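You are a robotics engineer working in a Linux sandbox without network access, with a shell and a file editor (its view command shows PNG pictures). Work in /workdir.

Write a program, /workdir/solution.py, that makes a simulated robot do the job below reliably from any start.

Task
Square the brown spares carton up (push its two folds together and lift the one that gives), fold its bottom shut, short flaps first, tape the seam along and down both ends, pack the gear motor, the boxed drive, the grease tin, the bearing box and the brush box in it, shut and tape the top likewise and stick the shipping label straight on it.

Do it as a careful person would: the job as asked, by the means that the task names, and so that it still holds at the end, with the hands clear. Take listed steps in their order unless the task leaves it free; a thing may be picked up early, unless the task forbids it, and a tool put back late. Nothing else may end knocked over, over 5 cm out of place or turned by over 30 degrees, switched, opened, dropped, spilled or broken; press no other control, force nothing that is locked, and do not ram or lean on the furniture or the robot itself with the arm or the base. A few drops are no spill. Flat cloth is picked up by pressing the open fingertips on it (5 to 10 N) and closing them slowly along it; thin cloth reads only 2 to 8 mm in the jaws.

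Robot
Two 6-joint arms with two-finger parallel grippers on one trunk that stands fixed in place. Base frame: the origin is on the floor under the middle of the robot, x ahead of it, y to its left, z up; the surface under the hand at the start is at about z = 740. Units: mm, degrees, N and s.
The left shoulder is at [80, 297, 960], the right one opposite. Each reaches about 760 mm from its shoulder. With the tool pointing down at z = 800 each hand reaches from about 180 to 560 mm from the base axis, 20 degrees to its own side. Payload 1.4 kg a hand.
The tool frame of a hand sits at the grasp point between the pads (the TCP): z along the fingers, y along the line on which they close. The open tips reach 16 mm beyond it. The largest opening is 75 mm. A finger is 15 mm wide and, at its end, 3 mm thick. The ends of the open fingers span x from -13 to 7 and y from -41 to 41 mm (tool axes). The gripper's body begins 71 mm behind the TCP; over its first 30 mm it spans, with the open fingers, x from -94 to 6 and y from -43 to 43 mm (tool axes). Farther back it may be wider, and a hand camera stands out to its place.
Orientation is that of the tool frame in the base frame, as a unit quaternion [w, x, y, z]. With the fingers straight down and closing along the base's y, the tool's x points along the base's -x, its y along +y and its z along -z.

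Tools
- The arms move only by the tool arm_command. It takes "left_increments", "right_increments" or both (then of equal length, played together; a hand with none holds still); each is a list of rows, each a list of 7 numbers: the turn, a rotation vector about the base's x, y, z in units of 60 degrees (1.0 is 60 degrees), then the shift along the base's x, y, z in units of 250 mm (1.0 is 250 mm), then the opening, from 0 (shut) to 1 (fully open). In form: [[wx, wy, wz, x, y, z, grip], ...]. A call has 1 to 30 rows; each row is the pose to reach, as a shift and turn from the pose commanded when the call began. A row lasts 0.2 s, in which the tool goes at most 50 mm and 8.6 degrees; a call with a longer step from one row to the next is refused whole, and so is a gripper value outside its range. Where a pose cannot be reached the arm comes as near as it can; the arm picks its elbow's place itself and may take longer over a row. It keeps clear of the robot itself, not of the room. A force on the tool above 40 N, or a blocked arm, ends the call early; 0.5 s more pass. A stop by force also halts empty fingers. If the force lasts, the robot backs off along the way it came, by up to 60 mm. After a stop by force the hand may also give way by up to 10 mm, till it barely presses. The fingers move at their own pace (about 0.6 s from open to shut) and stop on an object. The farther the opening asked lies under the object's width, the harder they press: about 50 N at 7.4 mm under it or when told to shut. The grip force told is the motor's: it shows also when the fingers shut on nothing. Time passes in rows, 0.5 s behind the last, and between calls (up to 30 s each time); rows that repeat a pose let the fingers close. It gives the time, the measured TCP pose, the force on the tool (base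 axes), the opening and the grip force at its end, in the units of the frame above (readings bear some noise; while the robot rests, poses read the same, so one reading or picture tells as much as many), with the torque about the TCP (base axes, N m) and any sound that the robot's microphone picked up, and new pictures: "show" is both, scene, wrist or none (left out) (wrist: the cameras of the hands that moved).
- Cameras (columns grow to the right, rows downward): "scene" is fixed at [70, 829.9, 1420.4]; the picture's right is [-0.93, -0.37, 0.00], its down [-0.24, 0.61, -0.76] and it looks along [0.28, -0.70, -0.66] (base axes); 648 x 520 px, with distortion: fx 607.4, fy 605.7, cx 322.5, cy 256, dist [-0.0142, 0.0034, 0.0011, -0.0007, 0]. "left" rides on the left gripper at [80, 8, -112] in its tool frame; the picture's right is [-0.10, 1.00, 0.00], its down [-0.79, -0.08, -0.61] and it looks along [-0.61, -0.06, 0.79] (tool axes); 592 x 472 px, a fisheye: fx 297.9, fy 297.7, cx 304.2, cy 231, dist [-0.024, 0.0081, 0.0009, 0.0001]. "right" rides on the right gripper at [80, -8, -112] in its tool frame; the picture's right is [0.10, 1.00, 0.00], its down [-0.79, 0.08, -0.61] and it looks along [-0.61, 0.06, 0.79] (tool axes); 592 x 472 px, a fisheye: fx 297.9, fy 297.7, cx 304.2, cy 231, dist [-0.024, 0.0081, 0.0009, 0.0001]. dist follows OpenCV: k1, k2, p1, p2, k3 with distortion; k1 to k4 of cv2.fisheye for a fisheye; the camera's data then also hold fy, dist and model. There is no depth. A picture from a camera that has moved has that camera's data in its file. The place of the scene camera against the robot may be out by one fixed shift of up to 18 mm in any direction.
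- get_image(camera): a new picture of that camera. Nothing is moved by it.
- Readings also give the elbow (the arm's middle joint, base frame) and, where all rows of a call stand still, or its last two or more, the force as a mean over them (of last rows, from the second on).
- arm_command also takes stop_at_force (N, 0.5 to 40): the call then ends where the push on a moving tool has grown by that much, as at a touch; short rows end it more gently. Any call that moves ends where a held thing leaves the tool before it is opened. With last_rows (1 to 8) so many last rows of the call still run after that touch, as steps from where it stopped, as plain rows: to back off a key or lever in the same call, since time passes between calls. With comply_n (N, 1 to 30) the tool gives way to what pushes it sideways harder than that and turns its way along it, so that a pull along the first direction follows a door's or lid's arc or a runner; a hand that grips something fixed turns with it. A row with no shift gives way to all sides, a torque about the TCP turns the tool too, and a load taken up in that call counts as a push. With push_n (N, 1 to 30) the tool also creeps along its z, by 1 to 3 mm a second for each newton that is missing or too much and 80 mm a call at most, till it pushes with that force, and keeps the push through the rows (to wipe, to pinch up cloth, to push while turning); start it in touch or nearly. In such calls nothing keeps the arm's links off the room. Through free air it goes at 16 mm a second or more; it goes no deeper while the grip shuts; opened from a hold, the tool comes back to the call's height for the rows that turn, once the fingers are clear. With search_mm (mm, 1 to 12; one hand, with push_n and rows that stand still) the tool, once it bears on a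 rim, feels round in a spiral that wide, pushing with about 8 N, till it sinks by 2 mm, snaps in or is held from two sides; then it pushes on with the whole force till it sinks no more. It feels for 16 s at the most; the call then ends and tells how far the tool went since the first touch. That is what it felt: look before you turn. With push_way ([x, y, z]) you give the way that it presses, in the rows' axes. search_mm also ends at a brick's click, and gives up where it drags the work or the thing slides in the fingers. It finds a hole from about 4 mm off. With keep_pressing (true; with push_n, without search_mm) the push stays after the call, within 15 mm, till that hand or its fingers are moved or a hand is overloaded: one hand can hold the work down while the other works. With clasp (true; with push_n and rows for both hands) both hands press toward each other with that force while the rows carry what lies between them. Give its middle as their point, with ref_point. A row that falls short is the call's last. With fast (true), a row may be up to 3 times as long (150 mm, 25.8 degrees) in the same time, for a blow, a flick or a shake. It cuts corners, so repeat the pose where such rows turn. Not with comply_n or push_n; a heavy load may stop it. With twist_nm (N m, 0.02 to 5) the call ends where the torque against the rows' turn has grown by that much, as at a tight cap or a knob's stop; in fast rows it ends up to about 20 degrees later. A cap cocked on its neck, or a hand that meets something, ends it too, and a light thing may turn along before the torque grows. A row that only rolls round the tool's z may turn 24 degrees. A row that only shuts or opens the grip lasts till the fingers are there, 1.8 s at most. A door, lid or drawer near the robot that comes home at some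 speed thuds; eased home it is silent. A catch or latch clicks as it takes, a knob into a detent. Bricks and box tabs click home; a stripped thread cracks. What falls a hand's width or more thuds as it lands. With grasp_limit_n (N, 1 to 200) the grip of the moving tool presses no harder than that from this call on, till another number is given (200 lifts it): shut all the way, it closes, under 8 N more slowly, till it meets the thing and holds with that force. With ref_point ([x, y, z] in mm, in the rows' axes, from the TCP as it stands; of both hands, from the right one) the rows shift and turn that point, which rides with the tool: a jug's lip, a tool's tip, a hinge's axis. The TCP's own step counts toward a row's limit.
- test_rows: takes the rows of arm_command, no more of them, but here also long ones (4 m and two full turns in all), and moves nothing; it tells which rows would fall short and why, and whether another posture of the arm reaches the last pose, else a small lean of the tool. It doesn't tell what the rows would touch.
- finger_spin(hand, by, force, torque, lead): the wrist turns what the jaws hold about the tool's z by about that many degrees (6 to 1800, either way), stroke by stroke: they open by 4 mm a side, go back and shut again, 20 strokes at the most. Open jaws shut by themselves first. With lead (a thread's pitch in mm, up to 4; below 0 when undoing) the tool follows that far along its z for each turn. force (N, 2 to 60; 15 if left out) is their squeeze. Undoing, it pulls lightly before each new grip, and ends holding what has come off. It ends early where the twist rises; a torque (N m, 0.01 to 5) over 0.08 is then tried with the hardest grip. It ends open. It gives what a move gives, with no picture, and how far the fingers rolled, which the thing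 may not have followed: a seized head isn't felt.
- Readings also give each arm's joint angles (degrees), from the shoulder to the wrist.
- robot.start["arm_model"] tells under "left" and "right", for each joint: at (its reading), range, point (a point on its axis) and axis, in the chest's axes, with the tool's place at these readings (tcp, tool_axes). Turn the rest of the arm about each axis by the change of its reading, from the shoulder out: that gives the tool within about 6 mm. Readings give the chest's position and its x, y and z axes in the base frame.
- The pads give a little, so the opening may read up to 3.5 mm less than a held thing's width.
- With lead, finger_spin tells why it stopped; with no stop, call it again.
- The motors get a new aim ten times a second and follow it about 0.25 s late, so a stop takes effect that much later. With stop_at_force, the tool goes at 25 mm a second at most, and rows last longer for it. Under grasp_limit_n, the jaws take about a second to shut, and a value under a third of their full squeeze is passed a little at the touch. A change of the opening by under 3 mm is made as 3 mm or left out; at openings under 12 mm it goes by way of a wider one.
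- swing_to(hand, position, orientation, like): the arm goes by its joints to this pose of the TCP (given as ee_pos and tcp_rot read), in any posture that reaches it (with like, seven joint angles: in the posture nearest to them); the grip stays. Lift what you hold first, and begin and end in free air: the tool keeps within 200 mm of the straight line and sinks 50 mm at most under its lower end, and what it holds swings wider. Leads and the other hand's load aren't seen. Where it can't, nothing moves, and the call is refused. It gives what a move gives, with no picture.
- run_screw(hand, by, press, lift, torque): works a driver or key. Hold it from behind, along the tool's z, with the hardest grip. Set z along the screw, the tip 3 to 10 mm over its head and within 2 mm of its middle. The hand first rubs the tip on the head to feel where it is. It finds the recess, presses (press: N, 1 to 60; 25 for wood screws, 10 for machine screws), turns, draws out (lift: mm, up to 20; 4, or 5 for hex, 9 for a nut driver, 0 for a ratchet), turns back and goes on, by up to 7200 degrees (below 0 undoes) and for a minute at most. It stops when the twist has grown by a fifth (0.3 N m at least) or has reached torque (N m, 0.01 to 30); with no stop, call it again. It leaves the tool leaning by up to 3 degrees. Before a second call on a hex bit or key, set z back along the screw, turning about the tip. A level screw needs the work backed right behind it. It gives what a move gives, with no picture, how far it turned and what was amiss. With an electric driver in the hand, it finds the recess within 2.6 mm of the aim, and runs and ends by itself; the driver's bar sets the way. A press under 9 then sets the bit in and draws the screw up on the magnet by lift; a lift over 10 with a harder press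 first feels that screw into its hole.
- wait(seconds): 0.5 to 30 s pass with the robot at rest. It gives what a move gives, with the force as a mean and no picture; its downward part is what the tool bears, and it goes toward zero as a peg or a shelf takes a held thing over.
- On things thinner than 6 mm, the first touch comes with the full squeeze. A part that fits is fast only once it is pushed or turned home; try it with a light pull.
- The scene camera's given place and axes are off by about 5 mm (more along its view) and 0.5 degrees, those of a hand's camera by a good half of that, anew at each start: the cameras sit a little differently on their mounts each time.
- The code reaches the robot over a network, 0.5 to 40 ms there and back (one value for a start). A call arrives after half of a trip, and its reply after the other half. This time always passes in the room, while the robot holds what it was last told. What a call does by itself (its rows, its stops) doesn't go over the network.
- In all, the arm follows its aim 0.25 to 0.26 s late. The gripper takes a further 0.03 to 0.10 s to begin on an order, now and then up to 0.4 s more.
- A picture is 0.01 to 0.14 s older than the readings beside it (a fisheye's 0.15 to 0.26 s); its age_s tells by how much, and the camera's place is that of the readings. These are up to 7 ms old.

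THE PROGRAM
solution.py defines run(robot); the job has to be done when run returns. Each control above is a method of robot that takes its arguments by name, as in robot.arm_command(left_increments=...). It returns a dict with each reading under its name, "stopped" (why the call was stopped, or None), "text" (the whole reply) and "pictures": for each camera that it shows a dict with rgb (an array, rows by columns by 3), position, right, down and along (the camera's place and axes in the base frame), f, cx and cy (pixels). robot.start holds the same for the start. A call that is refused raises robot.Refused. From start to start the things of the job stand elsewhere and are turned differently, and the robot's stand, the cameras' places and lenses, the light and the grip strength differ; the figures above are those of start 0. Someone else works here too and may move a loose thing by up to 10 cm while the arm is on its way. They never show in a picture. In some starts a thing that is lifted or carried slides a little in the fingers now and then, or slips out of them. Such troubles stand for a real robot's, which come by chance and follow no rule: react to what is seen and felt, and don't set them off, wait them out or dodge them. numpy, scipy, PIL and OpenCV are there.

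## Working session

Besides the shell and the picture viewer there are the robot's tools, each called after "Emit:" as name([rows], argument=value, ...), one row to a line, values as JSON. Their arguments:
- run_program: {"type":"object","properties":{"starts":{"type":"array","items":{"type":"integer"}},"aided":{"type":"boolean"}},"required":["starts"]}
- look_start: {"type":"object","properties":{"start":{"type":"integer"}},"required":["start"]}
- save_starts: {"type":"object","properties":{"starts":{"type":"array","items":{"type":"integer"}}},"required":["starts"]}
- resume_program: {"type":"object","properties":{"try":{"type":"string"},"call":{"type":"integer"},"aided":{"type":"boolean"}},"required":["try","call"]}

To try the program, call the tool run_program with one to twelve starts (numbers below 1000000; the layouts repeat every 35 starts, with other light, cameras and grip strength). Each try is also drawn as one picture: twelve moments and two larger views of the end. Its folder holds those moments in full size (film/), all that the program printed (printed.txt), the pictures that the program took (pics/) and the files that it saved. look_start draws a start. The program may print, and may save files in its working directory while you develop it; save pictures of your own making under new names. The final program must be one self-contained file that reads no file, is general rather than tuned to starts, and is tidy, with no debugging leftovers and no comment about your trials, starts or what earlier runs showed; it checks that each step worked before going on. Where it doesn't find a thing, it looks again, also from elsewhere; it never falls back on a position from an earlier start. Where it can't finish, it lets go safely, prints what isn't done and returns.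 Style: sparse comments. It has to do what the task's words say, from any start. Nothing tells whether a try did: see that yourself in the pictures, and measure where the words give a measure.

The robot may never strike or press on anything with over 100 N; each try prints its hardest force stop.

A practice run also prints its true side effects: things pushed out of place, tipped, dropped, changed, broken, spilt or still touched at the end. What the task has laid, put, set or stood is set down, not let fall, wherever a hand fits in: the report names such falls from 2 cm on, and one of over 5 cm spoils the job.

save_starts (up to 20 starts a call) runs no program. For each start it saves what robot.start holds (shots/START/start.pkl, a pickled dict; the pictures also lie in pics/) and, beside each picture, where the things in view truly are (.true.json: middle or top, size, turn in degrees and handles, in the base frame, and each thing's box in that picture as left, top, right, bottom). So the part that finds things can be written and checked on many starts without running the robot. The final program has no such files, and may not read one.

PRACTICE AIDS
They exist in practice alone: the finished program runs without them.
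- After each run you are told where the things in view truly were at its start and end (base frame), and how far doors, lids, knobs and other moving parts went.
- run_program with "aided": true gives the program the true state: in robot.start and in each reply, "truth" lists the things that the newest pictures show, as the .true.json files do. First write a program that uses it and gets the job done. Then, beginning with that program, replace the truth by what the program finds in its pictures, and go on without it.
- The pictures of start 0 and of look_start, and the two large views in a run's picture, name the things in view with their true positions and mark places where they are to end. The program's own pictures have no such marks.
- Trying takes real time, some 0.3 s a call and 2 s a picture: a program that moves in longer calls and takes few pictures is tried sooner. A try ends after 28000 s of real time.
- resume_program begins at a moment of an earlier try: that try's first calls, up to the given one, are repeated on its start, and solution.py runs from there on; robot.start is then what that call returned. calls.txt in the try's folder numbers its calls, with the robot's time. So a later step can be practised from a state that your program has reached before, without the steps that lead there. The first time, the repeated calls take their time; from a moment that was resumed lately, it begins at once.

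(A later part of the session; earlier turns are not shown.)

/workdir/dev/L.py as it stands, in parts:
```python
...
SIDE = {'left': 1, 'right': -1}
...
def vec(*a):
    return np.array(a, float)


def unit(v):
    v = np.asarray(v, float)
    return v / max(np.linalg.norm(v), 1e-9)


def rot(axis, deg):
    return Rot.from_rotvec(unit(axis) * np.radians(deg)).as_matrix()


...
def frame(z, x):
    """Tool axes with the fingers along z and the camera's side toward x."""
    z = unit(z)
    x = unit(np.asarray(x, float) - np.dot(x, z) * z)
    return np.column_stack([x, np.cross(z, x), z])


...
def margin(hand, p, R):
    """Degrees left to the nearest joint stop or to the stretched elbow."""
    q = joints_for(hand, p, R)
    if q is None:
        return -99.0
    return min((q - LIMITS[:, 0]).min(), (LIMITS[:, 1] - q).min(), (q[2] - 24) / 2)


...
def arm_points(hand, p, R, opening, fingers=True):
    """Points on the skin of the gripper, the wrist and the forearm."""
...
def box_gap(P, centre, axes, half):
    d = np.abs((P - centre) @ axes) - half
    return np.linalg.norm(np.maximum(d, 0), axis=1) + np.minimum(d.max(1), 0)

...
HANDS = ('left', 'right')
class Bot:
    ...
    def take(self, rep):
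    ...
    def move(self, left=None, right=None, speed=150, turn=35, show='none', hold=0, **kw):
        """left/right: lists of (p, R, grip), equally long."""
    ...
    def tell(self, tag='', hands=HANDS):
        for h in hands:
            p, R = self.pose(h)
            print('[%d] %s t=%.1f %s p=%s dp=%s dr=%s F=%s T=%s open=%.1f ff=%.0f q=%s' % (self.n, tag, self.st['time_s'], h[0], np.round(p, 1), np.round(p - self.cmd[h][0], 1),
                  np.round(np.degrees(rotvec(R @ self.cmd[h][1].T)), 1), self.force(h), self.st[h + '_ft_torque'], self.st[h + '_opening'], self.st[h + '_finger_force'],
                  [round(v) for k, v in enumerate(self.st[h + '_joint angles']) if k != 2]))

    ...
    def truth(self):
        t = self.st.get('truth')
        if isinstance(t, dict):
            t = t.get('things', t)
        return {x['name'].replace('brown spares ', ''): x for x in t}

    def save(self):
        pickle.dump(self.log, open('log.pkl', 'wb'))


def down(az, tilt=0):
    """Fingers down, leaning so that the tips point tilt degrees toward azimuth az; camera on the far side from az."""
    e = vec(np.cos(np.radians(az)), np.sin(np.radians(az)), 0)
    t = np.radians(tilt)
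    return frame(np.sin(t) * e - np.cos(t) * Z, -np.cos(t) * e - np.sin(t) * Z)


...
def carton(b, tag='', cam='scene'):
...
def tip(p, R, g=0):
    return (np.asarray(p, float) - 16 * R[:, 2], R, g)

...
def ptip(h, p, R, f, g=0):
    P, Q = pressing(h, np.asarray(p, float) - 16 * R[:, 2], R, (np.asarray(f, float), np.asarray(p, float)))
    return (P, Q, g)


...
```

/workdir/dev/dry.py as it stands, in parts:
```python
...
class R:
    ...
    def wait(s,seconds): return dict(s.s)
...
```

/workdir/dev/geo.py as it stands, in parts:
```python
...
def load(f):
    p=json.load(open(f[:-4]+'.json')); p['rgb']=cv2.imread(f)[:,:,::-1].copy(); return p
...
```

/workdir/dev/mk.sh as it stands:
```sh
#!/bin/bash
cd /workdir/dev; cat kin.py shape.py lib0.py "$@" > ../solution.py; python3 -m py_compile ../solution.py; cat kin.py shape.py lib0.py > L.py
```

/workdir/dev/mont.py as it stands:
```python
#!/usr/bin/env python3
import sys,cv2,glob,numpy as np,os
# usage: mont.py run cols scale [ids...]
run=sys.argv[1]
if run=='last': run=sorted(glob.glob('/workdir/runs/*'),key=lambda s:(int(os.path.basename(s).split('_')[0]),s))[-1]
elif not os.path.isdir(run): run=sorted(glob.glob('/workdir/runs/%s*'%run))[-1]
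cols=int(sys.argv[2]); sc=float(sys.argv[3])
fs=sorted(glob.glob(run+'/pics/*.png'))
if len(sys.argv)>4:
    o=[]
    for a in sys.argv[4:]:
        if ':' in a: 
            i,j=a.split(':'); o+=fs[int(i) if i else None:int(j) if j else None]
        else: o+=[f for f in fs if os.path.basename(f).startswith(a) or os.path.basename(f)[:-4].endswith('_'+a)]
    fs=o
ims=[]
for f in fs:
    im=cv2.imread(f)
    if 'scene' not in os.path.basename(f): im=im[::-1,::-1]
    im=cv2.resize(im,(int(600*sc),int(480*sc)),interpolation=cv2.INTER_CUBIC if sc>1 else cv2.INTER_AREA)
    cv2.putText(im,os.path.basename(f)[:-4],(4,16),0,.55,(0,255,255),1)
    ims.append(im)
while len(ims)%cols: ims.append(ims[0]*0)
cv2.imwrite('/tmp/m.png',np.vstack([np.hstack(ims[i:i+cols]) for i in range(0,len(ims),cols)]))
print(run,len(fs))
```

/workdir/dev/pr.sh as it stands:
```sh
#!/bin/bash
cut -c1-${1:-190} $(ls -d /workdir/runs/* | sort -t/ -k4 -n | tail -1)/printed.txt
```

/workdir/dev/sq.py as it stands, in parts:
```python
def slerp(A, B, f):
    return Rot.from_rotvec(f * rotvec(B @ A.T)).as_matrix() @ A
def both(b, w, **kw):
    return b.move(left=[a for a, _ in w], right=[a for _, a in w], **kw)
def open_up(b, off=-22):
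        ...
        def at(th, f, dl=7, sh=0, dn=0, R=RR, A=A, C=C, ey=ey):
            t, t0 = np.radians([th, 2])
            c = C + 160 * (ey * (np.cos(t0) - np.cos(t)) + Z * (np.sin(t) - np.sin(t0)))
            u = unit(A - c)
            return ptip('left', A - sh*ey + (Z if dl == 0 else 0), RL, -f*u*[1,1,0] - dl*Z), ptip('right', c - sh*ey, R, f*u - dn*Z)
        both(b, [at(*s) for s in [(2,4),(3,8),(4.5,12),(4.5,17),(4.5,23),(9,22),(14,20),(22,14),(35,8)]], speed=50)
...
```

Emit:
run_program(starts=[5], aided=true)

```text
start 5: the program ran to its end; ended at 72 s after 35 calls; force stops 4, the hardest at 40 N; side effects: none; picture: runs/023_start5/film.png
truly, at the start (base frame, mm): brown spares carton middle [385.0, 80.0, 742.0], turned -90.0 degrees; gear motor middle [311.0, -405.0, 760.0], turned -94.0 degrees; brown spares carton inside top [340.0, 80.0, 823.0], turned -90.0 degrees; boxed drive middle [587.0, 87.0, 756.0], turned -173.0 degrees; grease tin middle [374.0, -472.0, 760.0], turned 178.0 degrees; bearing box middle [252.0, 440.0, 754.0], turned -60.0 degrees; brush box middle [502.0, 400.0, 751.0], turned -91.0 degrees; shipping label middle [505.0, 295.0, 815.0], turned -90.0 degrees; label feeder middle [531.0, 295.0, 777.0], turned -90.0 degrees; brown spares carton left wall middle [385.0, 115.0, 748.0], turned to 2.0 degrees (shut 90.0, open 0.0); red tape gun middle [409.0, -296.0, 769.0], turned 10.0 degrees; brown spares carton left bottom flap middle [298.0, 115.0, 748.0], turned to 0.0 degrees (shut 90.0, open 0.0); brown spares carton left top flap middle [472.0, 115.0, 748.0], turned to 0.0 degrees (shut 90.0, open 0.0); brown spares carton front bottom flap middle [294.0, 80.0, 742.0], turned to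 0.0 degrees (shut 90.0, open 0.0); brown spares carton front top flap middle [476.0, 80.0, 742.0], turned to 0.0 degrees (shut 90.0, open 0.0); brown spares carton right bottom flap middle [298.0, -115.0, 745.0], turned to -0.0 degrees (shut 90.0, open 0.0)
truly, at the end (base frame, mm): brown spares carton middle [372.0, -16.0, 742.0], turned -79.0 degrees; gear motor middle [311.0, -405.0, 760.0], turned -94.0 degrees; brown spares carton inside top [328.0, -24.0, 823.0], turned -79.0 degrees; boxed drive middle [587.0, 87.0, 756.0], turned -173.0 degrees; grease tin middle [374.0, -472.0, 760.0], turned 178.0 degrees; bearing box middle [252.0, 440.0, 754.0], turned -60.0 degrees; brush box middle [502.0, 400.0, 751.0], turned -91.0 degrees; shipping label middle [505.0, 295.0, 815.0], turned -90.0 degrees; brown spares carton back bottom flap middle [312.0, -189.0, 764.0], turned to 0.0 degrees (shut 90.0, open 0.0); brown spares carton back wall middle [401.0, -172.0, 764.0], turned to 173.5 degrees (shut 90.0, open 0.0); brown spares carton back top flap middle [491.0, -155.0, 764.0], turned to 0.0 degrees (shut 90.0, open 0.0); red tape gun middle [420.0, -336.0, 769.0], turned -10.0 degrees; label feeder middle [531.0, 295.0, 777.0], turned -90.0 degrees; brown spares carton front bottom flap middle [282.0, -33.0, 742.0], turned to 0.0 degrees (shut 90.0, open 0.0); brown spares carton left bottom flap middle [279.0, 3.0, 755.0], turned to 0.0 degrees (shut 90.0, open 0.0); brown spares carton left wall middle [365.0, 19.0, 755.0], turned to 6.5 degrees (shut 90.0, open 0.0)
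truly, parts that move: brown spares carton left wall turns from 90 (shut) to 0 (open) degrees: 2 at the start, 2 to 36 on the way, 6.5 at the end; brown spares carton left bottom flap turns from 90 (shut) to 0 (open) degrees: 0 at the start, 0 to 0 on the way, 0 at the end; brown spares carton left top flap turns from 90 (shut) to 0 (open) degrees: 0 at the start, 0 to 0 on the way, 0 at the end; brown spares carton front bottom flap turns from 90 (shut) to 0 (open) degrees: 0 at the start, 0 to 0 on the way, 0 at the end; brown spares carton front top flap turns from 90 (shut) to 0 (open) degrees: 0 at the start, 0 to 0 on the way, 0 at the end; brown spares carton right bottom flap turns from 90 (shut) to 0 (open) degrees: -0 at the start, -0.1 to -0 on the way, -0.1 at the end; brown spares carton right wall turns from 90 (shut) to 0 (open) degrees: 2 at the start, 2 to 36 on the way, 6.5 at the end; brown spares carton back wall turns from 90 (shut) to 0 (open) degrees: 178 at the start, 144 to 178 on the way, 173.5 at the end
 52.0, 742.0] yaw=-91.0 tilt=0 bbf=0 bw=173 fbf=0 lbf=0 ltf=0 lw=6 rbf=0 rw=6
[13]  t=41.9 l p=[352.6 178.3 753.1] dp=[ 0.  -0.1  0. ] dr=[-0.   0.1 -0. ] F=[ 0.2  0.3 -0.3] T=[-0.01, 0.03, -0.02] open=0.0 ff=40 q=[8, 26, 143, -12, 75, 54]
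[13]  t=41.9 r p=[ 351.  -199.2  865.4] dp=[0.3 0.1 0.1] dr=[ 0.1 -0.   0. ] F=[0.5 0.  0.1] T=[-0.01, 0.02, 0.04] open=0.0 ff=40 q=[13, 4, 128, 26, 83, 17]
STOPPED stopped in row 5 (left hand): the force on the tool passed its limit at 40 N (the readings are from after the stop); the commanded pose is now the measured one
   CARTON rel after 25 s c=[381.0, 36.0, 742.0] yaw=-88.0 tilt=0 bbf=0 bw=173 fbf=0 lbf=0 ltf=0 lw=6 rbf=0 rw=6
[17]  t=49.7 l p=[352.  107.5 755.7] dp=[ 0.8  0.4 -0.1] dr=[-0.3  0.1  0.4] F=[-0.5  0.5  0. ] T=[0.04, 0.02, 0.03] open=0.0 ff=40 q=[19, 29, 140, -16, 74, 63]
[17]  t=49.7 r p=[353.4 -82.6 902.2] dp=[ 1.7 -1.3 -0.4] dr=[0.3 0.  0.1] F=[-0.8 -2.5 -0.9] T=[0.05, -0.07, 0.03] open=0.0 ff=40 q=[46, 25, 93, 57, 120, 40]
   CARTON  c=[372.0, -16.0, 742.0] yaw=-79.0 tilt=0 bbf=0 bw=172 fbf=0 ftf=0 lbf=0 ltf=0 lw=7 rw=7
   CARTON  c=[372.0, -16.0, 742.0] yaw=-79.0 tilt=0 bbf=0 btf=0 bw=172 fbf=0 lbf=0 lw=7 rbf=0 rw=7
[21]  t=53.6 r p=[352.5 -59.9 896.5] dp=[ 0.9 -0.5 -0.2] dr=[ 0.4 -0.   0.1] F=[-0.9 -1.1 -0.4] T=[0.02, -0.02, -0.01] open=0.0 ff=40 q=[48, 30, 87, 60, 120, 43]
   CARTON  c=[372.0, -16.0, 742.0] yaw=-79.0 tilt=0 bbf=0 btf=0 bw=172 fbf=0 ftf=0 lbf=0 ltf=0 lw=7
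[23]  t=55.6 r p=[352.9 -10.4 868. ] dp=[1.5 1.1 0.2] dr=[0.7 0.  0.1] F=[-0.5  0.2 -0.3] T=[0.02, -0.01, 0.0] open=0.0 ff=40 q=[52, 41, 76, 63, 120, 48]
   CARTON  c=[372.0, -16.0, 742.0] yaw=-79.0 tilt=0 bbf=0 btf=0 bw=172 fbf=0 ftf=0 lbf=0 ltf=0 lw=7
[25]  t=57.5 r p=[350.7  22.3 825.5] dp=[-0.4 -1.7  0.9] dr=[0.2 0.4 0.1] F=[-0.6 -1.3  0.1] T=[-0.01, 0.05, 0.0] open=0.0 ff=40 q=[55, 51, 69, 63, 120, 51]
   CARTON  c=[372.0, -16.0, 742.0] yaw=-79.0 tilt=0 bbf=0 btf=0 bw=172 fbf=0 ftf=0 lbf=0 ltf=0 lw=7
[27]  t=59.5 r p=[351.   42.9 776.2] dp=[ 0.1 -0.6  3.2] dr=[0.1 0.5 0.2] F=[-0.5 -0.9  0.6] T=[-0.02, 0.03, 0.01] open=0.0 ff=40 q=[56, 60, 64, 60, 120, 53]
   CARTON  c=[372.0, -16.0, 742.0] yaw=-79.0 tilt=0 bbf=0 btf=0 bw=173 fbf=0 ftf=0 lbf=0 ltf=0 lw=6
   CARTON  c=[372.0, -16.0, 742.0] yaw=-79.0 tilt=0 bbf=0 btf=0 bw=173 fbf=0 lbf=0 lw=6 rbf=0 rw=6
   CARTON  c=[372.0, -16.0, 742.0] yaw=-79.0 tilt=0 bbf=0 btf=0 bw=173 fbf=0 rbf=0 rw=6
   CARTON  c=[372.0, -16.0, 742.0] yaw=-79.0 tilt=0 bbf=0 btf=0 bw=173 fbf=0 rbf=0 rw=6
```

```bash
cd /workdir/dev; ./pr.sh 230 | head -14; cat ../runs/023_start5/calls.txt | cut -c1-120 | head -12
```

```text
h 6.949825858854183 d -17.55428855977999
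   CARTON  c=[387.0, 88.0, 742.0] yaw=-90.0 tilt=0 bbf=0 bw=147 fbf=0 lbf=0 ltf=0 lw=32 rbf=0 rw=32
STOPPED stopped in row 5 (left hand): the force on the tool passed its limit at 40 N (the readings are from after the stop); the commanded pose is now the measured one
[7]  t=13.5 l p=[351.  207.  752.4] dp=[0. 0. 0.] dr=[0. 0. 0.] F=[0.3 0.5 0.3] T=[-0.01, 0.04, 0.03] open=0.0 ff=40 q=[1, 27, 143, -10, 69, 46]
[7]  t=13.5 r p=[ 350.9 -160.3  869. ] dp=[0. 0. 0.] dr=[0. 0. 0.] F=[-0.5 -1.2 -0.3] T=[0.0, 0.04, 0.03] open=0.0 ff=40 q=[21, 6, 125, 27, 87, 24]
   CARTON 90 c=[383.0, 80.0, 746.0] yaw=-91.0 tilt=2 bbf=0 bw=144 fbf=0 lbf=0 ltf=0 lw=36 rbf=0 rw=36
STOPPED stopped in row 5 (left hand): the force on the tool passed its limit at 40 N (the readings are from after the stop); the commanded pose is now the measured one
   CARTON rel c=[385.0, 75.0, 754.0] yaw=-91.0 tilt=6 bbf=0 bw=150 fbf=0 lbf=0 ltf=0 lw=29 rbf=0 rw=29
STOPPED stopped in row 5 (left hand): the force on the tool passed its limit at 40 N (the readings are from after the stop); the commanded pose is now the measured one
   CARTON 90 c=[385.0, 52.0, 742.0] yaw=-91.0 tilt=0 bbf=0 bw=173 fbf=0 lbf=0 ltf=0 lw=6 rbf=0 rw=6
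[13]  t=41.9 l p=[352.6 178.3 753.1] dp=[ 0.  -0.1  0. ] dr=[-0.   0.1 -0. ] F=[ 0.2  0.3 -0.3] T=[-0.01, 0.03, -0.02] open=0.0 ff=40 q=[8, 26, 143, -12, 75, 54]
[13]  t=41.9 r p=[ 351.  -199.2  865.4] dp=[0.3 0.1 0.1] dr=[ 0.1 -0.   0. ] F=[0.5 0.  0.1] T=[-0.01, 0.02, 0.04] open=0.0 ff=40 q=[13, 4, 128, 26, 83, 17]
STOPPED stopped in row 5 (left hand): the force on the tool passed its limit at 40 N (the readings are from after the stop); the commanded pose is now the measured one
   CARTON rel after 25 s c=[381.0, 36.0, 742.0] yaw=-88.0 tilt=0 bbf=0 bw=173 fbf=0 lbf=0 ltf=0 lw=6 rbf=0 rw=6
1 2.2 s arm_command
2 3.5 s arm_command
3 5.2 s arm_command
4 7.3 s arm_command
5 12.1 s arm_command
6 12.1 s get_image
7 13.5 s arm_command
8 13.5 s get_image
9 14.9 s arm_command
10 14.9 s get_image
11 16.4 s arm_command
12 16.4 s get_image
```

View /workdir/runs/023_start5/film.png

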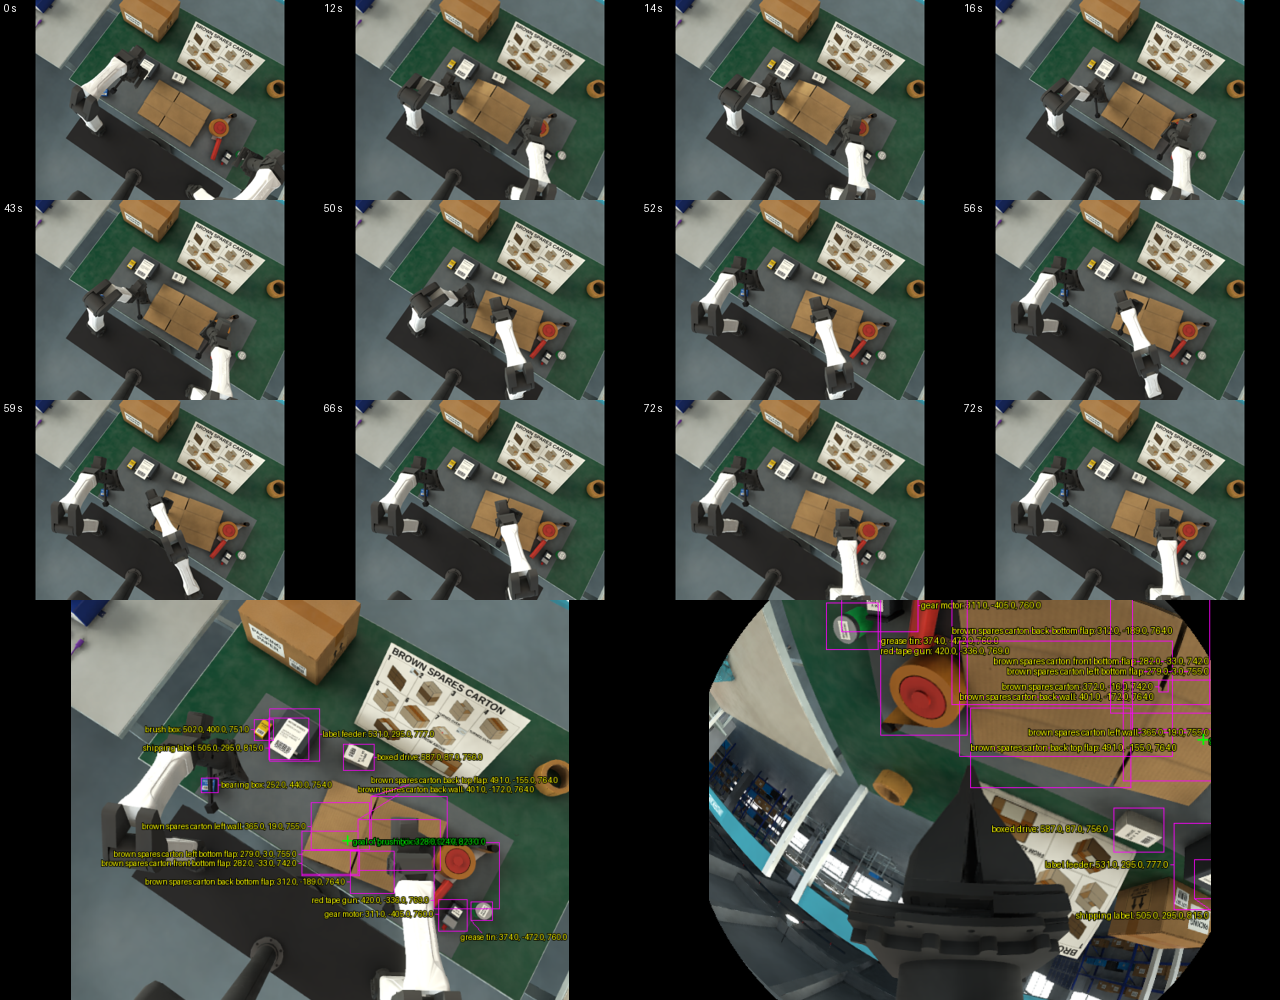

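```bash
cd /workdir/dev; sed -i "s/(Z if dl == 0 else 0)/(10*Z if dl == 0 else 0)/" sq.py; cat > e6.py <<'EOF'
def run(robot):
    b = Bot(robot)
    at, RL, RR, A = open_up(b)
    R2 = rot(X, -22) @ down(0, 25)
    both(b, [at(*s) for s in [(45,5),(60,4),(75,3),(90,3)]], speed=60); carton(b, '90')
    both(b, [at(th,0) for th in (75,60,45,30,20)], speed=60); carton(b, 'rel')
    both(b, [at(th,4) for th in (30,45,60,75,90)], speed=60); carton(b, '90')
    b.take(robot.wait(seconds=25))
    both(b, [at(th,0) for th in (75,60,45,30,20)], speed=60); carton(b, 'rel after 25 s')
    both(b, [at(*s) for s in [(30,4),(45,4),(60,4),(75,3),(90,3),(90,3,0),(90,3,0,100,0,slerp(RR,R2,.8)),(100,2,0,100,3,R2)]], speed=60); carton(b)
    b.move(left=[tip(A + vec(-20,-50,50), RL), tip(vec(320,300,900), RL)]); carton(b)
    for th in range(110, 171, 20):
        b.move(right=[at(th, 1, 0, 100, 3, R2)[1]], speed=50, hold=1); carton(b)
    b.move(right=[at(th, 0, 0, 100, 0, R2)[1] for th in range(170, 80, -10)], speed=60); carton(b)
    p, R = b.cmd['right']
    b.move(right=[(p + vec(0,-80,40), R)]); carton(b)
    b.take(robot.wait(seconds=5)); carton(b)
    b.save()
EOF
./mk.sh sq.py e6.py; python3 dry.py 2>&1 | grep -E "REACH|Error" | head
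```

```text
(no output)
```

Emit:
run_program(starts=[5], aided=true)

```text
start 5: the program ran to its end; ended at 85 s after 34 calls; force stops 0; side effects: none; picture: runs/024_start5/film.png
truly, at the start (base frame, mm): brown spares carton middle [385.0, 80.0, 742.0], turned -90.0 degrees; gear motor middle [311.0, -405.0, 760.0], turned -94.0 degrees; brown spares carton inside top [340.0, 80.0, 823.0], turned -90.0 degrees; boxed drive middle [587.0, 87.0, 756.0], turned -173.0 degrees; grease tin middle [374.0, -472.0, 760.0], turned 178.0 degrees; bearing box middle [252.0, 440.0, 754.0], turned -60.0 degrees; brush box middle [502.0, 400.0, 751.0], turned -91.0 degrees; shipping label middle [505.0, 295.0, 815.0], turned -90.0 degrees; label feeder middle [531.0, 295.0, 777.0], turned -90.0 degrees; brown spares carton left wall middle [385.0, 115.0, 748.0], turned to 2.0 degrees (shut 90.0, open 0.0); red tape gun middle [409.0, -296.0, 769.0], turned 10.0 degrees; brown spares carton left bottom flap middle [298.0, 115.0, 748.0], turned to 0.0 degrees (shut 90.0, open 0.0); brown spares carton left top flap middle [472.0, 115.0, 748.0], turned to 0.0 degrees (shut 90.0, open 0.0); brown spares carton front bottom flap middle [294.0, 80.0, 742.0], turned to 0.0 degrees (shut 90.0, open 0.0); brown spares carton front top flap middle [476.0, 80.0, 742.0], turned to 0.0 degrees (shut 90.0, open 0.0); brown spares carton right bottom flap middle [298.0, -115.0, 745.0], turned to -0.0 degrees (shut 90.0, open 0.0)
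truly, at the end (base frame, mm): brown spares carton middle [389.0, -17.0, 742.0], turned -87.0 degrees; gear motor middle [311.0, -405.0, 760.0], turned -94.0 degrees; brown spares carton inside top [344.0, -19.0, 823.0], turned -87.0 degrees; boxed drive middle [587.0, 87.0, 756.0], turned -173.0 degrees; grease tin middle [374.0, -472.0, 760.0], turned 178.0 degrees; bearing box middle [252.0, 440.0, 754.0], turned -60.0 degrees; brush box middle [502.0, 400.0, 751.0], turned -91.0 degrees; shipping label middle [505.0, 295.0, 815.0], turned -90.0 degrees; brown spares carton right wall middle [394.0, -133.0, 824.0], turned to 90.7 degrees (shut 90.0, open 0.0); brown spares carton right bottom flap middle [306.0, -137.0, 824.0], turned to -0.0 degrees (shut 90.0, open 0.0); brown spares carton right top flap middle [481.0, -129.0, 824.0], turned to -0.0 degrees (shut 90.0, open 0.0); brown spares carton back wall middle [388.0, -15.0, 905.0], turned to 89.3 degrees (shut 90.0, open 0.0); brown spares carton back bottom flap middle [297.0, -19.0, 905.0], turned to 0.0 degrees (shut 90.0, open 0.0); red tape gun middle [409.0, -296.0, 769.0], turned 10.0 degrees; brown spares carton left bottom flap middle [296.0, 97.0, 824.0], turned to 0.0 degrees (shut 90.0, open 0.0); brown spares carton back top flap middle [480.0, -11.0, 905.0], turned to 0.0 degrees (shut 90.0, open 0.0)
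truly, parts that move: brown spares carton left wall turns from 90 (shut) to 0 (open) degrees: 2 at the start, 2 to 97.7 on the way, 97.7 at the end; brown spares carton left bottom flap turns from 90 (shut) to 0 (open) degrees: 0 at the start, 0 to 0 on the way, 0 at the end; brown spares carton left top flap turns from 90 (shut) to 0 (open) degrees: 0 at the start, 0 to 0 on the way, 0 at the end; brown spares carton front bottom flap turns from 90 (shut) to 0 (open) degrees: 0 at the start, 0 to 0.2 on the way, 0.2 at the end; brown spares carton front top flap turns from 90 (shut) to 0 (open) degrees: 0 at the start, 0 to 0 on the way, 0 at the end; brown spares carton right bottom flap turns from 90 (shut) to 0 (open) degrees: -0 at the start, -0 to -0 on the way, -0 at the end; brown spares carton right wall turns from 90 (shut) to 0 (open) degrees: 2 at the start, 2 to 135 on the way, 90.7 at the end; brown spares carton back wall turns from 90 (shut) to 0 (open) degrees: 178 at the start, 45 to 178 on the way, 89.3 at the end
h 7.939325203720273 d -18.58468239527508
   CARTON 90 c=[387.0, 86.0, 743.0] yaw=-90.0 tilt=1 bbf=0 bw=87 fbf=0 lbf=0 ltf=0 lw=92 rbf=0 rw=92
   CARTON rel c=[387.0, 87.0, 742.0] yaw=-90.0 tilt=0 bbf=0 bw=159 fbf=0 lbf=0 lw=20 rbf=0 rw=20
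   CARTON 90 c=[387.0, 85.0, 743.0] yaw=-90.0 tilt=1 bbf=0 bw=85 fbf=0 lbf=0 ltf=0 lw=94 rbf=0 rw=94
   CARTON rel after 25 s c=[387.0, 87.0, 742.0] yaw=-91.0 tilt=0 bbf=0 bw=160 fbf=0 lbf=0 lw=20 rbf=0 rw=20
   CARTON  c=[388.0, -9.0, 744.0] yaw=-88.0 tilt=1 bbf=0 bw=82 fbf=0 lbf=0 ltf=0 lw=97 rbf=0 rw=97
   CARTON  c=[388.0, -9.0, 742.0] yaw=-88.0 tilt=0 bbf=0 btf=0 bw=82 fbf=0 lbf=0 rbf=0 rtf=0 rw=98
   CARTON  c=[388.0, -9.0, 742.0] yaw=-88.0 tilt=0 bbf=0 btf=0 bw=70 fbf=0 lbf=0 rbf=0 rtf=0 rw=109
   CARTON  c=[389.0, -12.0, 742.0] yaw=-87.0 tilt=0 bbf=0 btf=0 bw=45 fbf=0 ftf=0 rbf=0 rtf=0 rw=135
   CARTON  c=[389.0, -12.0, 742.0] yaw=-87.0 tilt=0 bbf=0 btf=0 bw=45 fbf=0 ftf=0 rbf=0 rtf=0 rw=135
   CARTON  c=[389.0, -12.0, 742.0] yaw=-87.0 tilt=0 bbf=0 btf=0 bw=45 fbf=0 ftf=0 rbf=0 rtf=0 rw=135
   CARTON  c=[389.0, -17.0, 742.0] yaw=-87.0 tilt=0 bbf=0 btf=0 bw=87 fbf=0 lbf=0 rbf=0 rtf=0 rw=93
   CARTON  c=[389.0, -17.0, 742.0] yaw=-87.0 tilt=0 bbf=0 btf=0 bw=89 lbf=0 rbf=0 rtf=0 rw=90
   CARTON  c=[389.0, -17.0, 742.0] yaw=-87.0 tilt=0 bbf=0 btf=0 bw=89 lbf=0 rbf=0 rtf=0 rw=90
```

```bash
cd /workdir/dev
cat > lay.py <<'EOF'
import json,glob,cv2,numpy as np
def things(n):
    o={}
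    for f in glob.glob('/workdir/shots/%d/pics/*.true.json'%n):
        for t in json.load(open(f))['things']: o[t['name']]=t
    return o
if __name__=='__main__':
    ims=[]
    for n in range(35):
        T=things(n); im=np.full((170,280,3),255,np.uint8)
        P=lambda p:(int(140-p[1]*.2),int(175-p[0]*.2))
        def rect(c,s,yaw,col):
            a=np.radians(yaw); e=np.array([np.cos(a),np.sin(a)]); m=np.array([-e[1],e[0]])
            cv2.polylines(im,[np.array([P(np.array(c[:2])+i*e*s[0]/2+j*m*s[1]/2) for i,j in((1,1),(1,-1),(-1,-1),(-1,1))])],True,col,1)
        for k,t in T.items():
            if k=='brown spares carton':
                a=np.radians(t['yaw']); rect(np.array(t['centre'][:2])+80*np.array([np.cos(a),np.sin(a)]),(390,261),t['yaw'],(0,90,160))
            elif 'carton' not in k and 'size' in t and k!='shipping label':
                rect(t['centre'],t['size'],t['yaw'],(0,0,255) if 'gun' in k else (0,0,0) if 'feed' in k else (0,160,0))
        for s in(1,-1): cv2.circle(im,P((60,300*s)),3,(255,0,0),-1)
        cv2.drawMarker(im,P((400,0)),(255,0,255),0,8)
        c=json.load(open('/workdir/shots/%d/pics/000_scene.json'%n))
        cv2.putText(im,'%d %s'%(n,np.round(np.array(c['position'])/10).astype(int)),(2,12),0,.4,(0,0,0),1); im[-1]=0; im[:,-1]=0
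        ims.append(im)
    cv2.imwrite('/tmp/m.png',np.vstack([np.hstack(ims[i:i+5]) for i in range(0,35,5)]))
EOF
python3 lay.py
```

```text
(no output)
```

View /tmp/m.png

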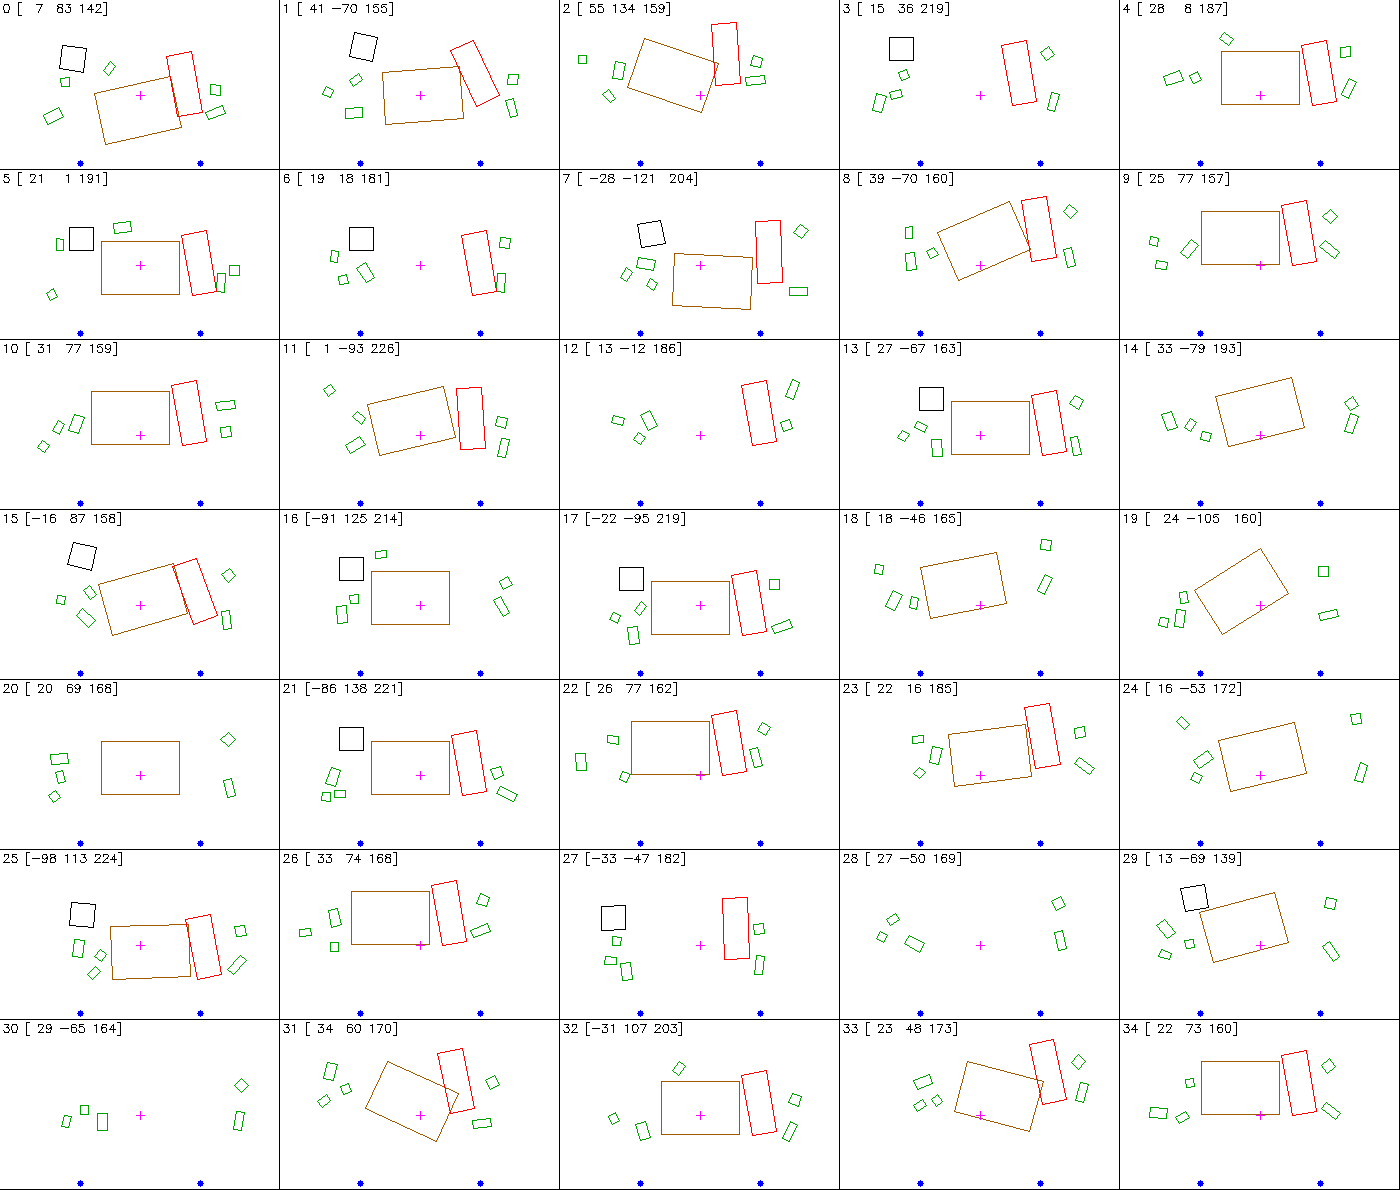

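```bash
cd /workdir/dev; python3 -c "
import pickle,numpy as np
L=pickle.load(open('../runs/024_start5/log.pkl','rb'))
seen={}
for n,tag,cam,st in L:
    t=st['truth']; t=t['things'] if isinstance(t,dict) else t
    if n in (L[2][0],L[-1][0]):
        print(n)
        for x in t:
            if 'carton' in x['name']: print('  ',x['name'][19:],x.get('centre',x.get('top')),x.get('pivot'),x.get('axis'),x.get('now'),x.get('handles'))
"
```

```text
11
    [387.0, 85.0, 743.0] None None None None
    inside [343.0, 85.0, 825.0] None None None None
    left wall [388.0, 207.0, 826.0] [388.0, 211.0, 906.0] [-1.0, 0.01, 0.0] 94.3 None
    left bottom flap [301.0, 208.0, 826.0] [342.0, 208.0, 826.0] [0.0, 0.06, 1.0] 0.0 [[269.0, 210.0, 852.0]]
    right wall [386.0, -26.0, 824.0] [386.0, -30.0, 743.0] [-1.0, 0.01, 0.0] 94.3 None
    right bottom flap [299.0, -26.0, 823.0] [340.0, -26.0, 823.0] [0.0, -0.06, -1.0] -0.0 [[267.0, -27.0, 798.0]]
    back wall [387.0, 96.0, 906.0] [386.0, -19.0, 903.0] [-1.0, 0.01, 0.0] 85.7 None
    back bottom flap [296.0, 97.0, 906.0] [337.0, 96.0, 906.0] [-0.01, -1.0, -0.01] 0.0 [[264.0, 59.0, 906.0]]
    front bottom flap [296.0, 86.0, 743.0] [337.0, 86.0, 743.0] [0.01, 1.0, 0.01] 0.0 [[264.0, 124.0, 743.0]]
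    left top flap [476.0, 207.0, 826.0] [435.0, 207.0, 826.0] [0.0, -0.06, -1.0] 0.0 [[508.0, 206.0, 826.0]]
34
    [389.0, -17.0, 742.0] None None None None
    inside [344.0, -19.0, 823.0] None None None None
    right wall [394.0, -133.0, 824.0] [394.0, -132.0, 743.0] [-1.0, -0.04, 0.0] 90.7 None
    right bottom flap [306.0, -137.0, 824.0] [347.0, -135.0, 824.0] [0.0, -0.01, -1.0] -0.0 [[274.0, -138.0, 798.0]]
    right top flap [481.0, -129.0, 824.0] [440.0, -131.0, 824.0] [0.0, 0.01, 1.0] -0.0 [[513.0, -127.0, 824.0]]
    back wall [388.0, -15.0, 905.0] [394.0, -130.0, 903.0] [-1.0, -0.04, 0.0] 89.3 None
    back bottom flap [297.0, -19.0, 905.0] [338.0, -17.0, 905.0] [0.04, -1.0, 0.0] 0.0 [[267.0, -58.0, 905.0]]
    left bottom flap [296.0, 97.0, 824.0] [337.0, 99.0, 824.0] [0.0, 0.01, 1.0] 0.0 [[264.0, 96.0, 849.0]]
    back top flap [480.0, -11.0, 905.0] [439.0, -13.0, 905.0] [-0.04, 1.0, 0.0] 0.0 [[512.0, -9.0, 905.0]]
```

```bash
cd /workdir/dev; cat > cart.py <<'EOF'
PARTS = {'left wall': ((-116.7,0,0), None), 'right wall': ((116.7,0,0), None), 'back wall': ((0,0,81.7), None), 'carton': ((0,0,-81.7), None)}
for e, s in (('bottom', -1), ('top', 1)):
    PARTS.update({'left %s flap' % e: ((-116.7,46.7*s,0), (0,0,-s)), 'right %s flap' % e: ((116.7,46.7*s,0), (0,0,s)),
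                  'front %s flap' % e: ((0,50.5*s,-81.7), (s,0,0)), 'back %s flap' % e: ((0,50.5*s,81.7), (-s,0,0))})
def cpose(t):
    """True centre and axes (left to right, bottom to top, front to back) of the squared carton."""
    M, W = [], []
    for k, v in t.items():
        k = k.replace('carton ', '')
        if k in PARTS:
            p, a = PARTS[k]
            if a is None:
                M.append(p); W.append(v['centre'])
            else:
                for s in (-50, 50):
                    M.append(vec(*p) + s * vec(*a)); W.append(vec(*v['pivot']) + s * vec(*v['axis']))
    M, W = np.array(M, float), np.array(W, float)
    R = Rot.align_vectors(W - W.mean(0), M - M.mean(0))[0].as_matrix()
    return W.mean(0) - R @ M.mean(0), R
EOF
cat > s1.py <<'EOF'
from L import *
import itertools
def claspR(h, e1, d, a, roll):
    s = SIDE[h]; z = np.sin(np.radians(a))*d + np.cos(np.radians(a))*e1*s
    return rot(z, roll*s) @ frame(z, np.cross(d, e1))
def ev(x0, x1, y, p1, a, roll, yaw=0):
    e1 = rot(Z,yaw)@-Y; m = 99; g = 99; tb=99
    for f in (0,.3,.6,1):
        Q = rot(-e1, 90*f); c = vec(x0+(x1-x0)*f, y, np.interp(f,[0,.3,.6,1],[823,890,905,871]))
        d = rot(-e1, p1+90*f) @ np.cross(Z,e1)
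        ax = Q @ np.column_stack([e1, np.cross(Z,e1), Z])
        for h in HANDS:
            R = claspR(h, e1, d, a, roll); p = c - SIDE[h]*118.5*e1 - 16*R[:,2]
            m = min(m, margin(h,p,R)); P = arm_points(h,p,R,0,False)
            g = min(g, box_gap(P, c, ax, vec(118.5,131,83.5)).min()); tb=min(tb,P[:,2].min()-740)
    return round(m), round(g), round(tb)
if __name__=='__main__':
  for x0,x1 in((400,400),(450,350),(380,320)):
    out=[]
    for p1,a,roll in itertools.product((0,10,20,30,40),(35,45,55,65),(-90,-60,-30,0,30,60,90)):
        r=ev(x0,x1,0,p1,a,roll); out.append((min(r[0],r[1]/1.5,r[2]/2),p1,a,roll,r))
    out.sort(reverse=True); print(x0,x1,out[:7])
EOF
./mk.sh cart.py; python3 s1.py
```

```text
400 400 [(18, 30, 35, -60, (18, 45, 65)), (15, 30, 35, -30, (15, 43, 40)), (15, 30, 35, -90, (15, 38, 30)), (13, 30, 45, -60, (13, 25, 71)), (10, 30, 45, -30, (10, 29, 46)), (8.666666666666666, 30, 45, -90, (11, 13, 41)), (8, 40, 35, -90, (8, 38, 30))]
450 350 [(26, 30, 35, -60, (26, 45, 65)), (20.0, 30, 35, -30, (24, 43, 40)), (19.333333333333332, 30, 45, -30, (20, 29, 46)), (16.666666666666668, 30, 45, -60, (21, 25, 71)), (16, 40, 35, -60, (16, 41, 66)), (15.0, 40, 35, -90, (17, 38, 30)), (15.0, 30, 35, -90, (26, 38, 30))]
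380 320 [(21, 40, 35, -60, (21, 41, 66)), (20, 30, 35, -30, (20, 43, 40)), (19, 40, 35, -30, (19, 43, 65)), (17, 30, 45, -30, (17, 29, 46)), (17, 30, 35, -60, (17, 45, 65)), (16.5, 40, 35, 0, (17, 42, 33)), (15.0, 40, 35, -90, (21, 38, 30))]
```

```bash
cd /workdir/dev; cat >> cart.py <<'EOF'
def claspR(h, e1, d, a=35, roll=-55):
    s = SIDE[h]; z = np.sin(np.radians(a))*d + np.cos(np.radians(a))*e1*s
    return rot(z, roll*s) @ frame(z, np.cross(d, e1))
def roll_over(b, c, e1, h0, h1, dest, e2=None, F=7, g=0):
    """c: the middle; e1: level axis toward the right; h0, h1: height of the middle before and after"""
    e2 = e1 if e2 is None else e2
    def at(f, z, push, out=0, back=0):
        e = unit(e1 + (e2 - e1) * f); d = rot(-e, 30 + 90*f) @ np.cross(Z, e)
        m = c + (dest - c) * f; m[2] = z
        return tuple(ptip(h, m - SIDE[h]*(118.5 + out)*e, claspR(h, e, d), SIDE[h]*push*e, g) for h in HANDS)
    z0 = c[2]
    both(b, [at(0, z0 + 90, 0, 40), at(0, z0, 0, 20)])
    both(b, [at(0, z0, 0, 3), at(0, z0, F)], speed=40, hold=1); b.tell('clasp'); carton(b)
    both(b, [at(0, z0 + 20, F), at(.3, 895, F), at(.6, 905, F), at(1, 740 + h1 + 20, F)], speed=80, turn=25); carton(b)
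    print(np.round(cpose(b.truth())[1], 2))
    both(b, [at(1, 740 + h1 - 1, F)], speed=40); b.tell('down')
    both(b, [at(1, 740 + h1 - 1, 0, 3), at(1, 740 + h1, 0, 50)], speed=60); carton(b)
    return cpose(b.truth())
EOF
cat > e11.py <<'EOF'
def run(robot):
    b = Bot(robot)
    c, A = cpose(carton(b)); print(np.round(c), np.round(A, 2))
    e1 = unit(A[:,0]*[1,1,0])
    b.move(right=[tip(vec(380,-230,960), down(0,20))])
    c, A = roll_over(b, c, e1, 83, 131, vec(350,0,0), -Y)
    print(np.round(c), np.round(A, 2))
    b.save()
EOF
./mk.sh sq.py cart.py e11.py
```

```text
(no output)
```

Emit:
resume_program(try="024_start5", call=34, aided=true)

```text
start 5: the program ran to its end; ended at 100 s after 10 calls; force stops 0; side effects: none; picture: runs/025_start5/film.png
truly, at the start (base frame, mm): brown spares carton middle [385.0, 80.0, 742.0], turned -90.0 degrees; gear motor middle [311.0, -405.0, 760.0], turned -94.0 degrees; brown spares carton inside top [340.0, 80.0, 823.0], turned -90.0 degrees; boxed drive middle [587.0, 87.0, 756.0], turned -173.0 degrees; grease tin middle [374.0, -472.0, 760.0], turned 178.0 degrees; bearing box middle [252.0, 440.0, 754.0], turned -60.0 degrees; brush box middle [502.0, 400.0, 751.0], turned -91.0 degrees; shipping label middle [505.0, 295.0, 815.0], turned -90.0 degrees; label feeder middle [531.0, 295.0, 777.0], turned -90.0 degrees; brown spares carton left wall middle [385.0, 115.0, 748.0], turned to 2.0 degrees (shut 90.0, open 0.0); red tape gun middle [409.0, -296.0, 769.0], turned 10.0 degrees; brown spares carton left bottom flap middle [298.0, 115.0, 748.0], turned to 0.0 degrees (shut 90.0, open 0.0); brown spares carton left top flap middle [472.0, 115.0, 748.0], turned to 0.0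 degrees (shut 90.0, open 0.0); brown spares carton front bottom flap middle [294.0, 80.0, 742.0], turned to 0.0 degrees (shut 90.0, open 0.0); brown spares carton front top flap middle [476.0, 80.0, 742.0], turned to 0.0 degrees (shut 90.0, open 0.0); brown spares carton right bottom flap middle [298.0, -115.0, 745.0], turned to -0.0 degrees (shut 90.0, open 0.0)
truly, at the end (base frame, mm): brown spares carton middle [369.0, 45.0, 742.0], turned -90.0 degrees; gear motor middle [311.0, -405.0, 760.0], turned -94.0 degrees; brown spares carton inside top [324.0, 46.0, 823.0], turned -90.0 degrees; boxed drive middle [587.0, 87.0, 756.0], turned -173.0 degrees; grease tin middle [374.0, -472.0, 760.0], turned 178.0 degrees; bearing box middle [252.0, 440.0, 754.0], turned -60.0 degrees; brush box middle [502.0, 400.0, 751.0], turned -91.0 degrees; shipping label middle [505.0, 295.0, 815.0], turned -90.0 degrees; brown spares carton left wall middle [369.0, 115.0, 809.0], turned to 53.7 degrees (shut 90.0, open 0.0); brown spares carton right wall middle [368.0, -119.0, 807.0], turned to 53.7 degrees (shut 90.0, open 0.0); brown spares carton left bottom flap middle [282.0, 115.0, 809.0], turned to -0.0 degrees (shut 90.0, open 0.0); brown spares carton right bottom flap middle [281.0, -118.0, 807.0], turned to -0.0 degrees (shut 90.0, open 0.0); brown spares carton back wall middle [369.0, -49.0, 875.0], turned to 126.3 degrees (shut 90.0, open 0.0); brown spares carton right top flap middle [456.0, -119.0, 807.0], turned to -0.0 degrees (shut 90.0, open 0.0); brown spares carton left top flap middle [457.0, 114.0, 809.0], turned to -0.0 degrees (shut 90.0, open 0.0); brown spares carton back bottom flap middle [277.0, -49.0, 875.0], turned to 0.1 degrees (shut 90.0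, open 0.0)
truly, parts that move: brown spares carton left wall turns from 90 (shut) to 0 (open) degrees: 2 at the start, 2 to 135 on the way, 53.7 at the end; brown spares carton left bottom flap turns from 90 (shut) to 0 (open) degrees: 0 at the start, 0 to 0 on the way, -0 at the end; brown spares carton left top flap turns from 90 (shut) to 0 (open) degrees: 0 at the start, 0 to 0 on the way, -0 at the end; brown spares carton front bottom flap turns from 90 (shut) to 0 (open) degrees: 0 at the start, 0 to 0.2 on the way, 0.2 at the end; brown spares carton front top flap turns from 90 (shut) to 0 (open) degrees: 0 at the start, 0 to 0 on the way, 0 at the end; brown spares carton right bottom flap turns from 90 (shut) to 0 (open) degrees: -0 at the start, -0 to -0 on the way, -0 at the end; brown spares carton right wall turns from 90 (shut) to 0 (open) degrees: 2 at the start, 2 to 135 on the way, 53.7 at the end; brown spares carton back wall turns from 90 (shut) to 0 (open) degrees: 178 at the start, 45 to 178 on the way, 126.3 at the end
   CARTON  c=[389.0, -17.0, 742.0] yaw=-87.0 tilt=0 bbf=0 btf=0 bw=89 lbf=0 rbf=0 rtf=0 rw=90
[389. -16. 824.] [[ 0.04  1.   -0.  ]
 [-1.    0.04  0.  ]
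 [ 0.   -0.    1.  ]]
[4] clasp t=92.3 l p=[373.1 113.5 833.6] dp=[ 8.  10.5 -0.7] dr=[ 0.9 -0.1  3. ] F=[-0.3  7.6  1. ] T=[0.02, 0.02, 0.02] open=0.0 ff=40 q=[6, 38, 152, -76, 42, 62]
[4] clasp t=92.3 r p=[ 385.5 -147.9  830.8] dp=[ 12.4 -12.8  -1.6] dr=[-1.1 -1.2 -3.6] F=[ 0.1 -6.5 -0.1] T=[-0.01, 0.0, 0.01] open=0.0 ff=40 q=[-2, 37, 146, -61, 31, 52]
   CARTON  c=[389.0, -17.0, 742.0] yaw=-87.0 tilt=0 bw=90 lbf=0 ltf=0 lw=89 rbf=0 rtf=0 rw=89
   CARTON  c=[371.0, 35.0, 742.0] yaw=-91.0 tilt=0 bbf=0 bw=105 lbf=0 ltf=0 lw=74 rbf=0 rtf=0 rw=74
[[-0.01  1.   -0.01]
 [-1.   -0.01 -0.06]
 [-0.06  0.    1.  ]]
[8] down t=98.5 l p=[359.1 117.  912.7] dp=[ 4.3 -3.8 27.5] dr=[-3.5  0.8  1.9] F=[-2.7  0.9  6.4] T=[0.01, 0.01, -0.05] open=0.0 ff=39 q=[3, 40, 103, 65, 27, 58]
[8] down t=98.5 r p=[ 356.5 -119.6  910.5] dp=[ 1.7  1.2 25.3] dr=[ 2.8  1.2 -2.1] F=[-2.9 -4.   8.3] T=[-0.07, 0.03, 0.02] open=0.0 ff=40 q=[3, 39, 104, 64, 28, 59]
   CARTON  c=[369.0, 45.0, 742.0] yaw=-90.0 tilt=0 bbf=0 bw=126 lbf=0 ltf=0 lw=53 rbf=0 rtf=0 rw=53
[369.  -7. 806.] [[ 0.02  1.   -0.02]
 [-0.99  0.01 -0.15]
 [-0.15  0.02  0.99]]
```

```bash
cd /workdir/dev; python3 mont.py last 2 1
```

```text
/workdir/runs/025_start5 5
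```

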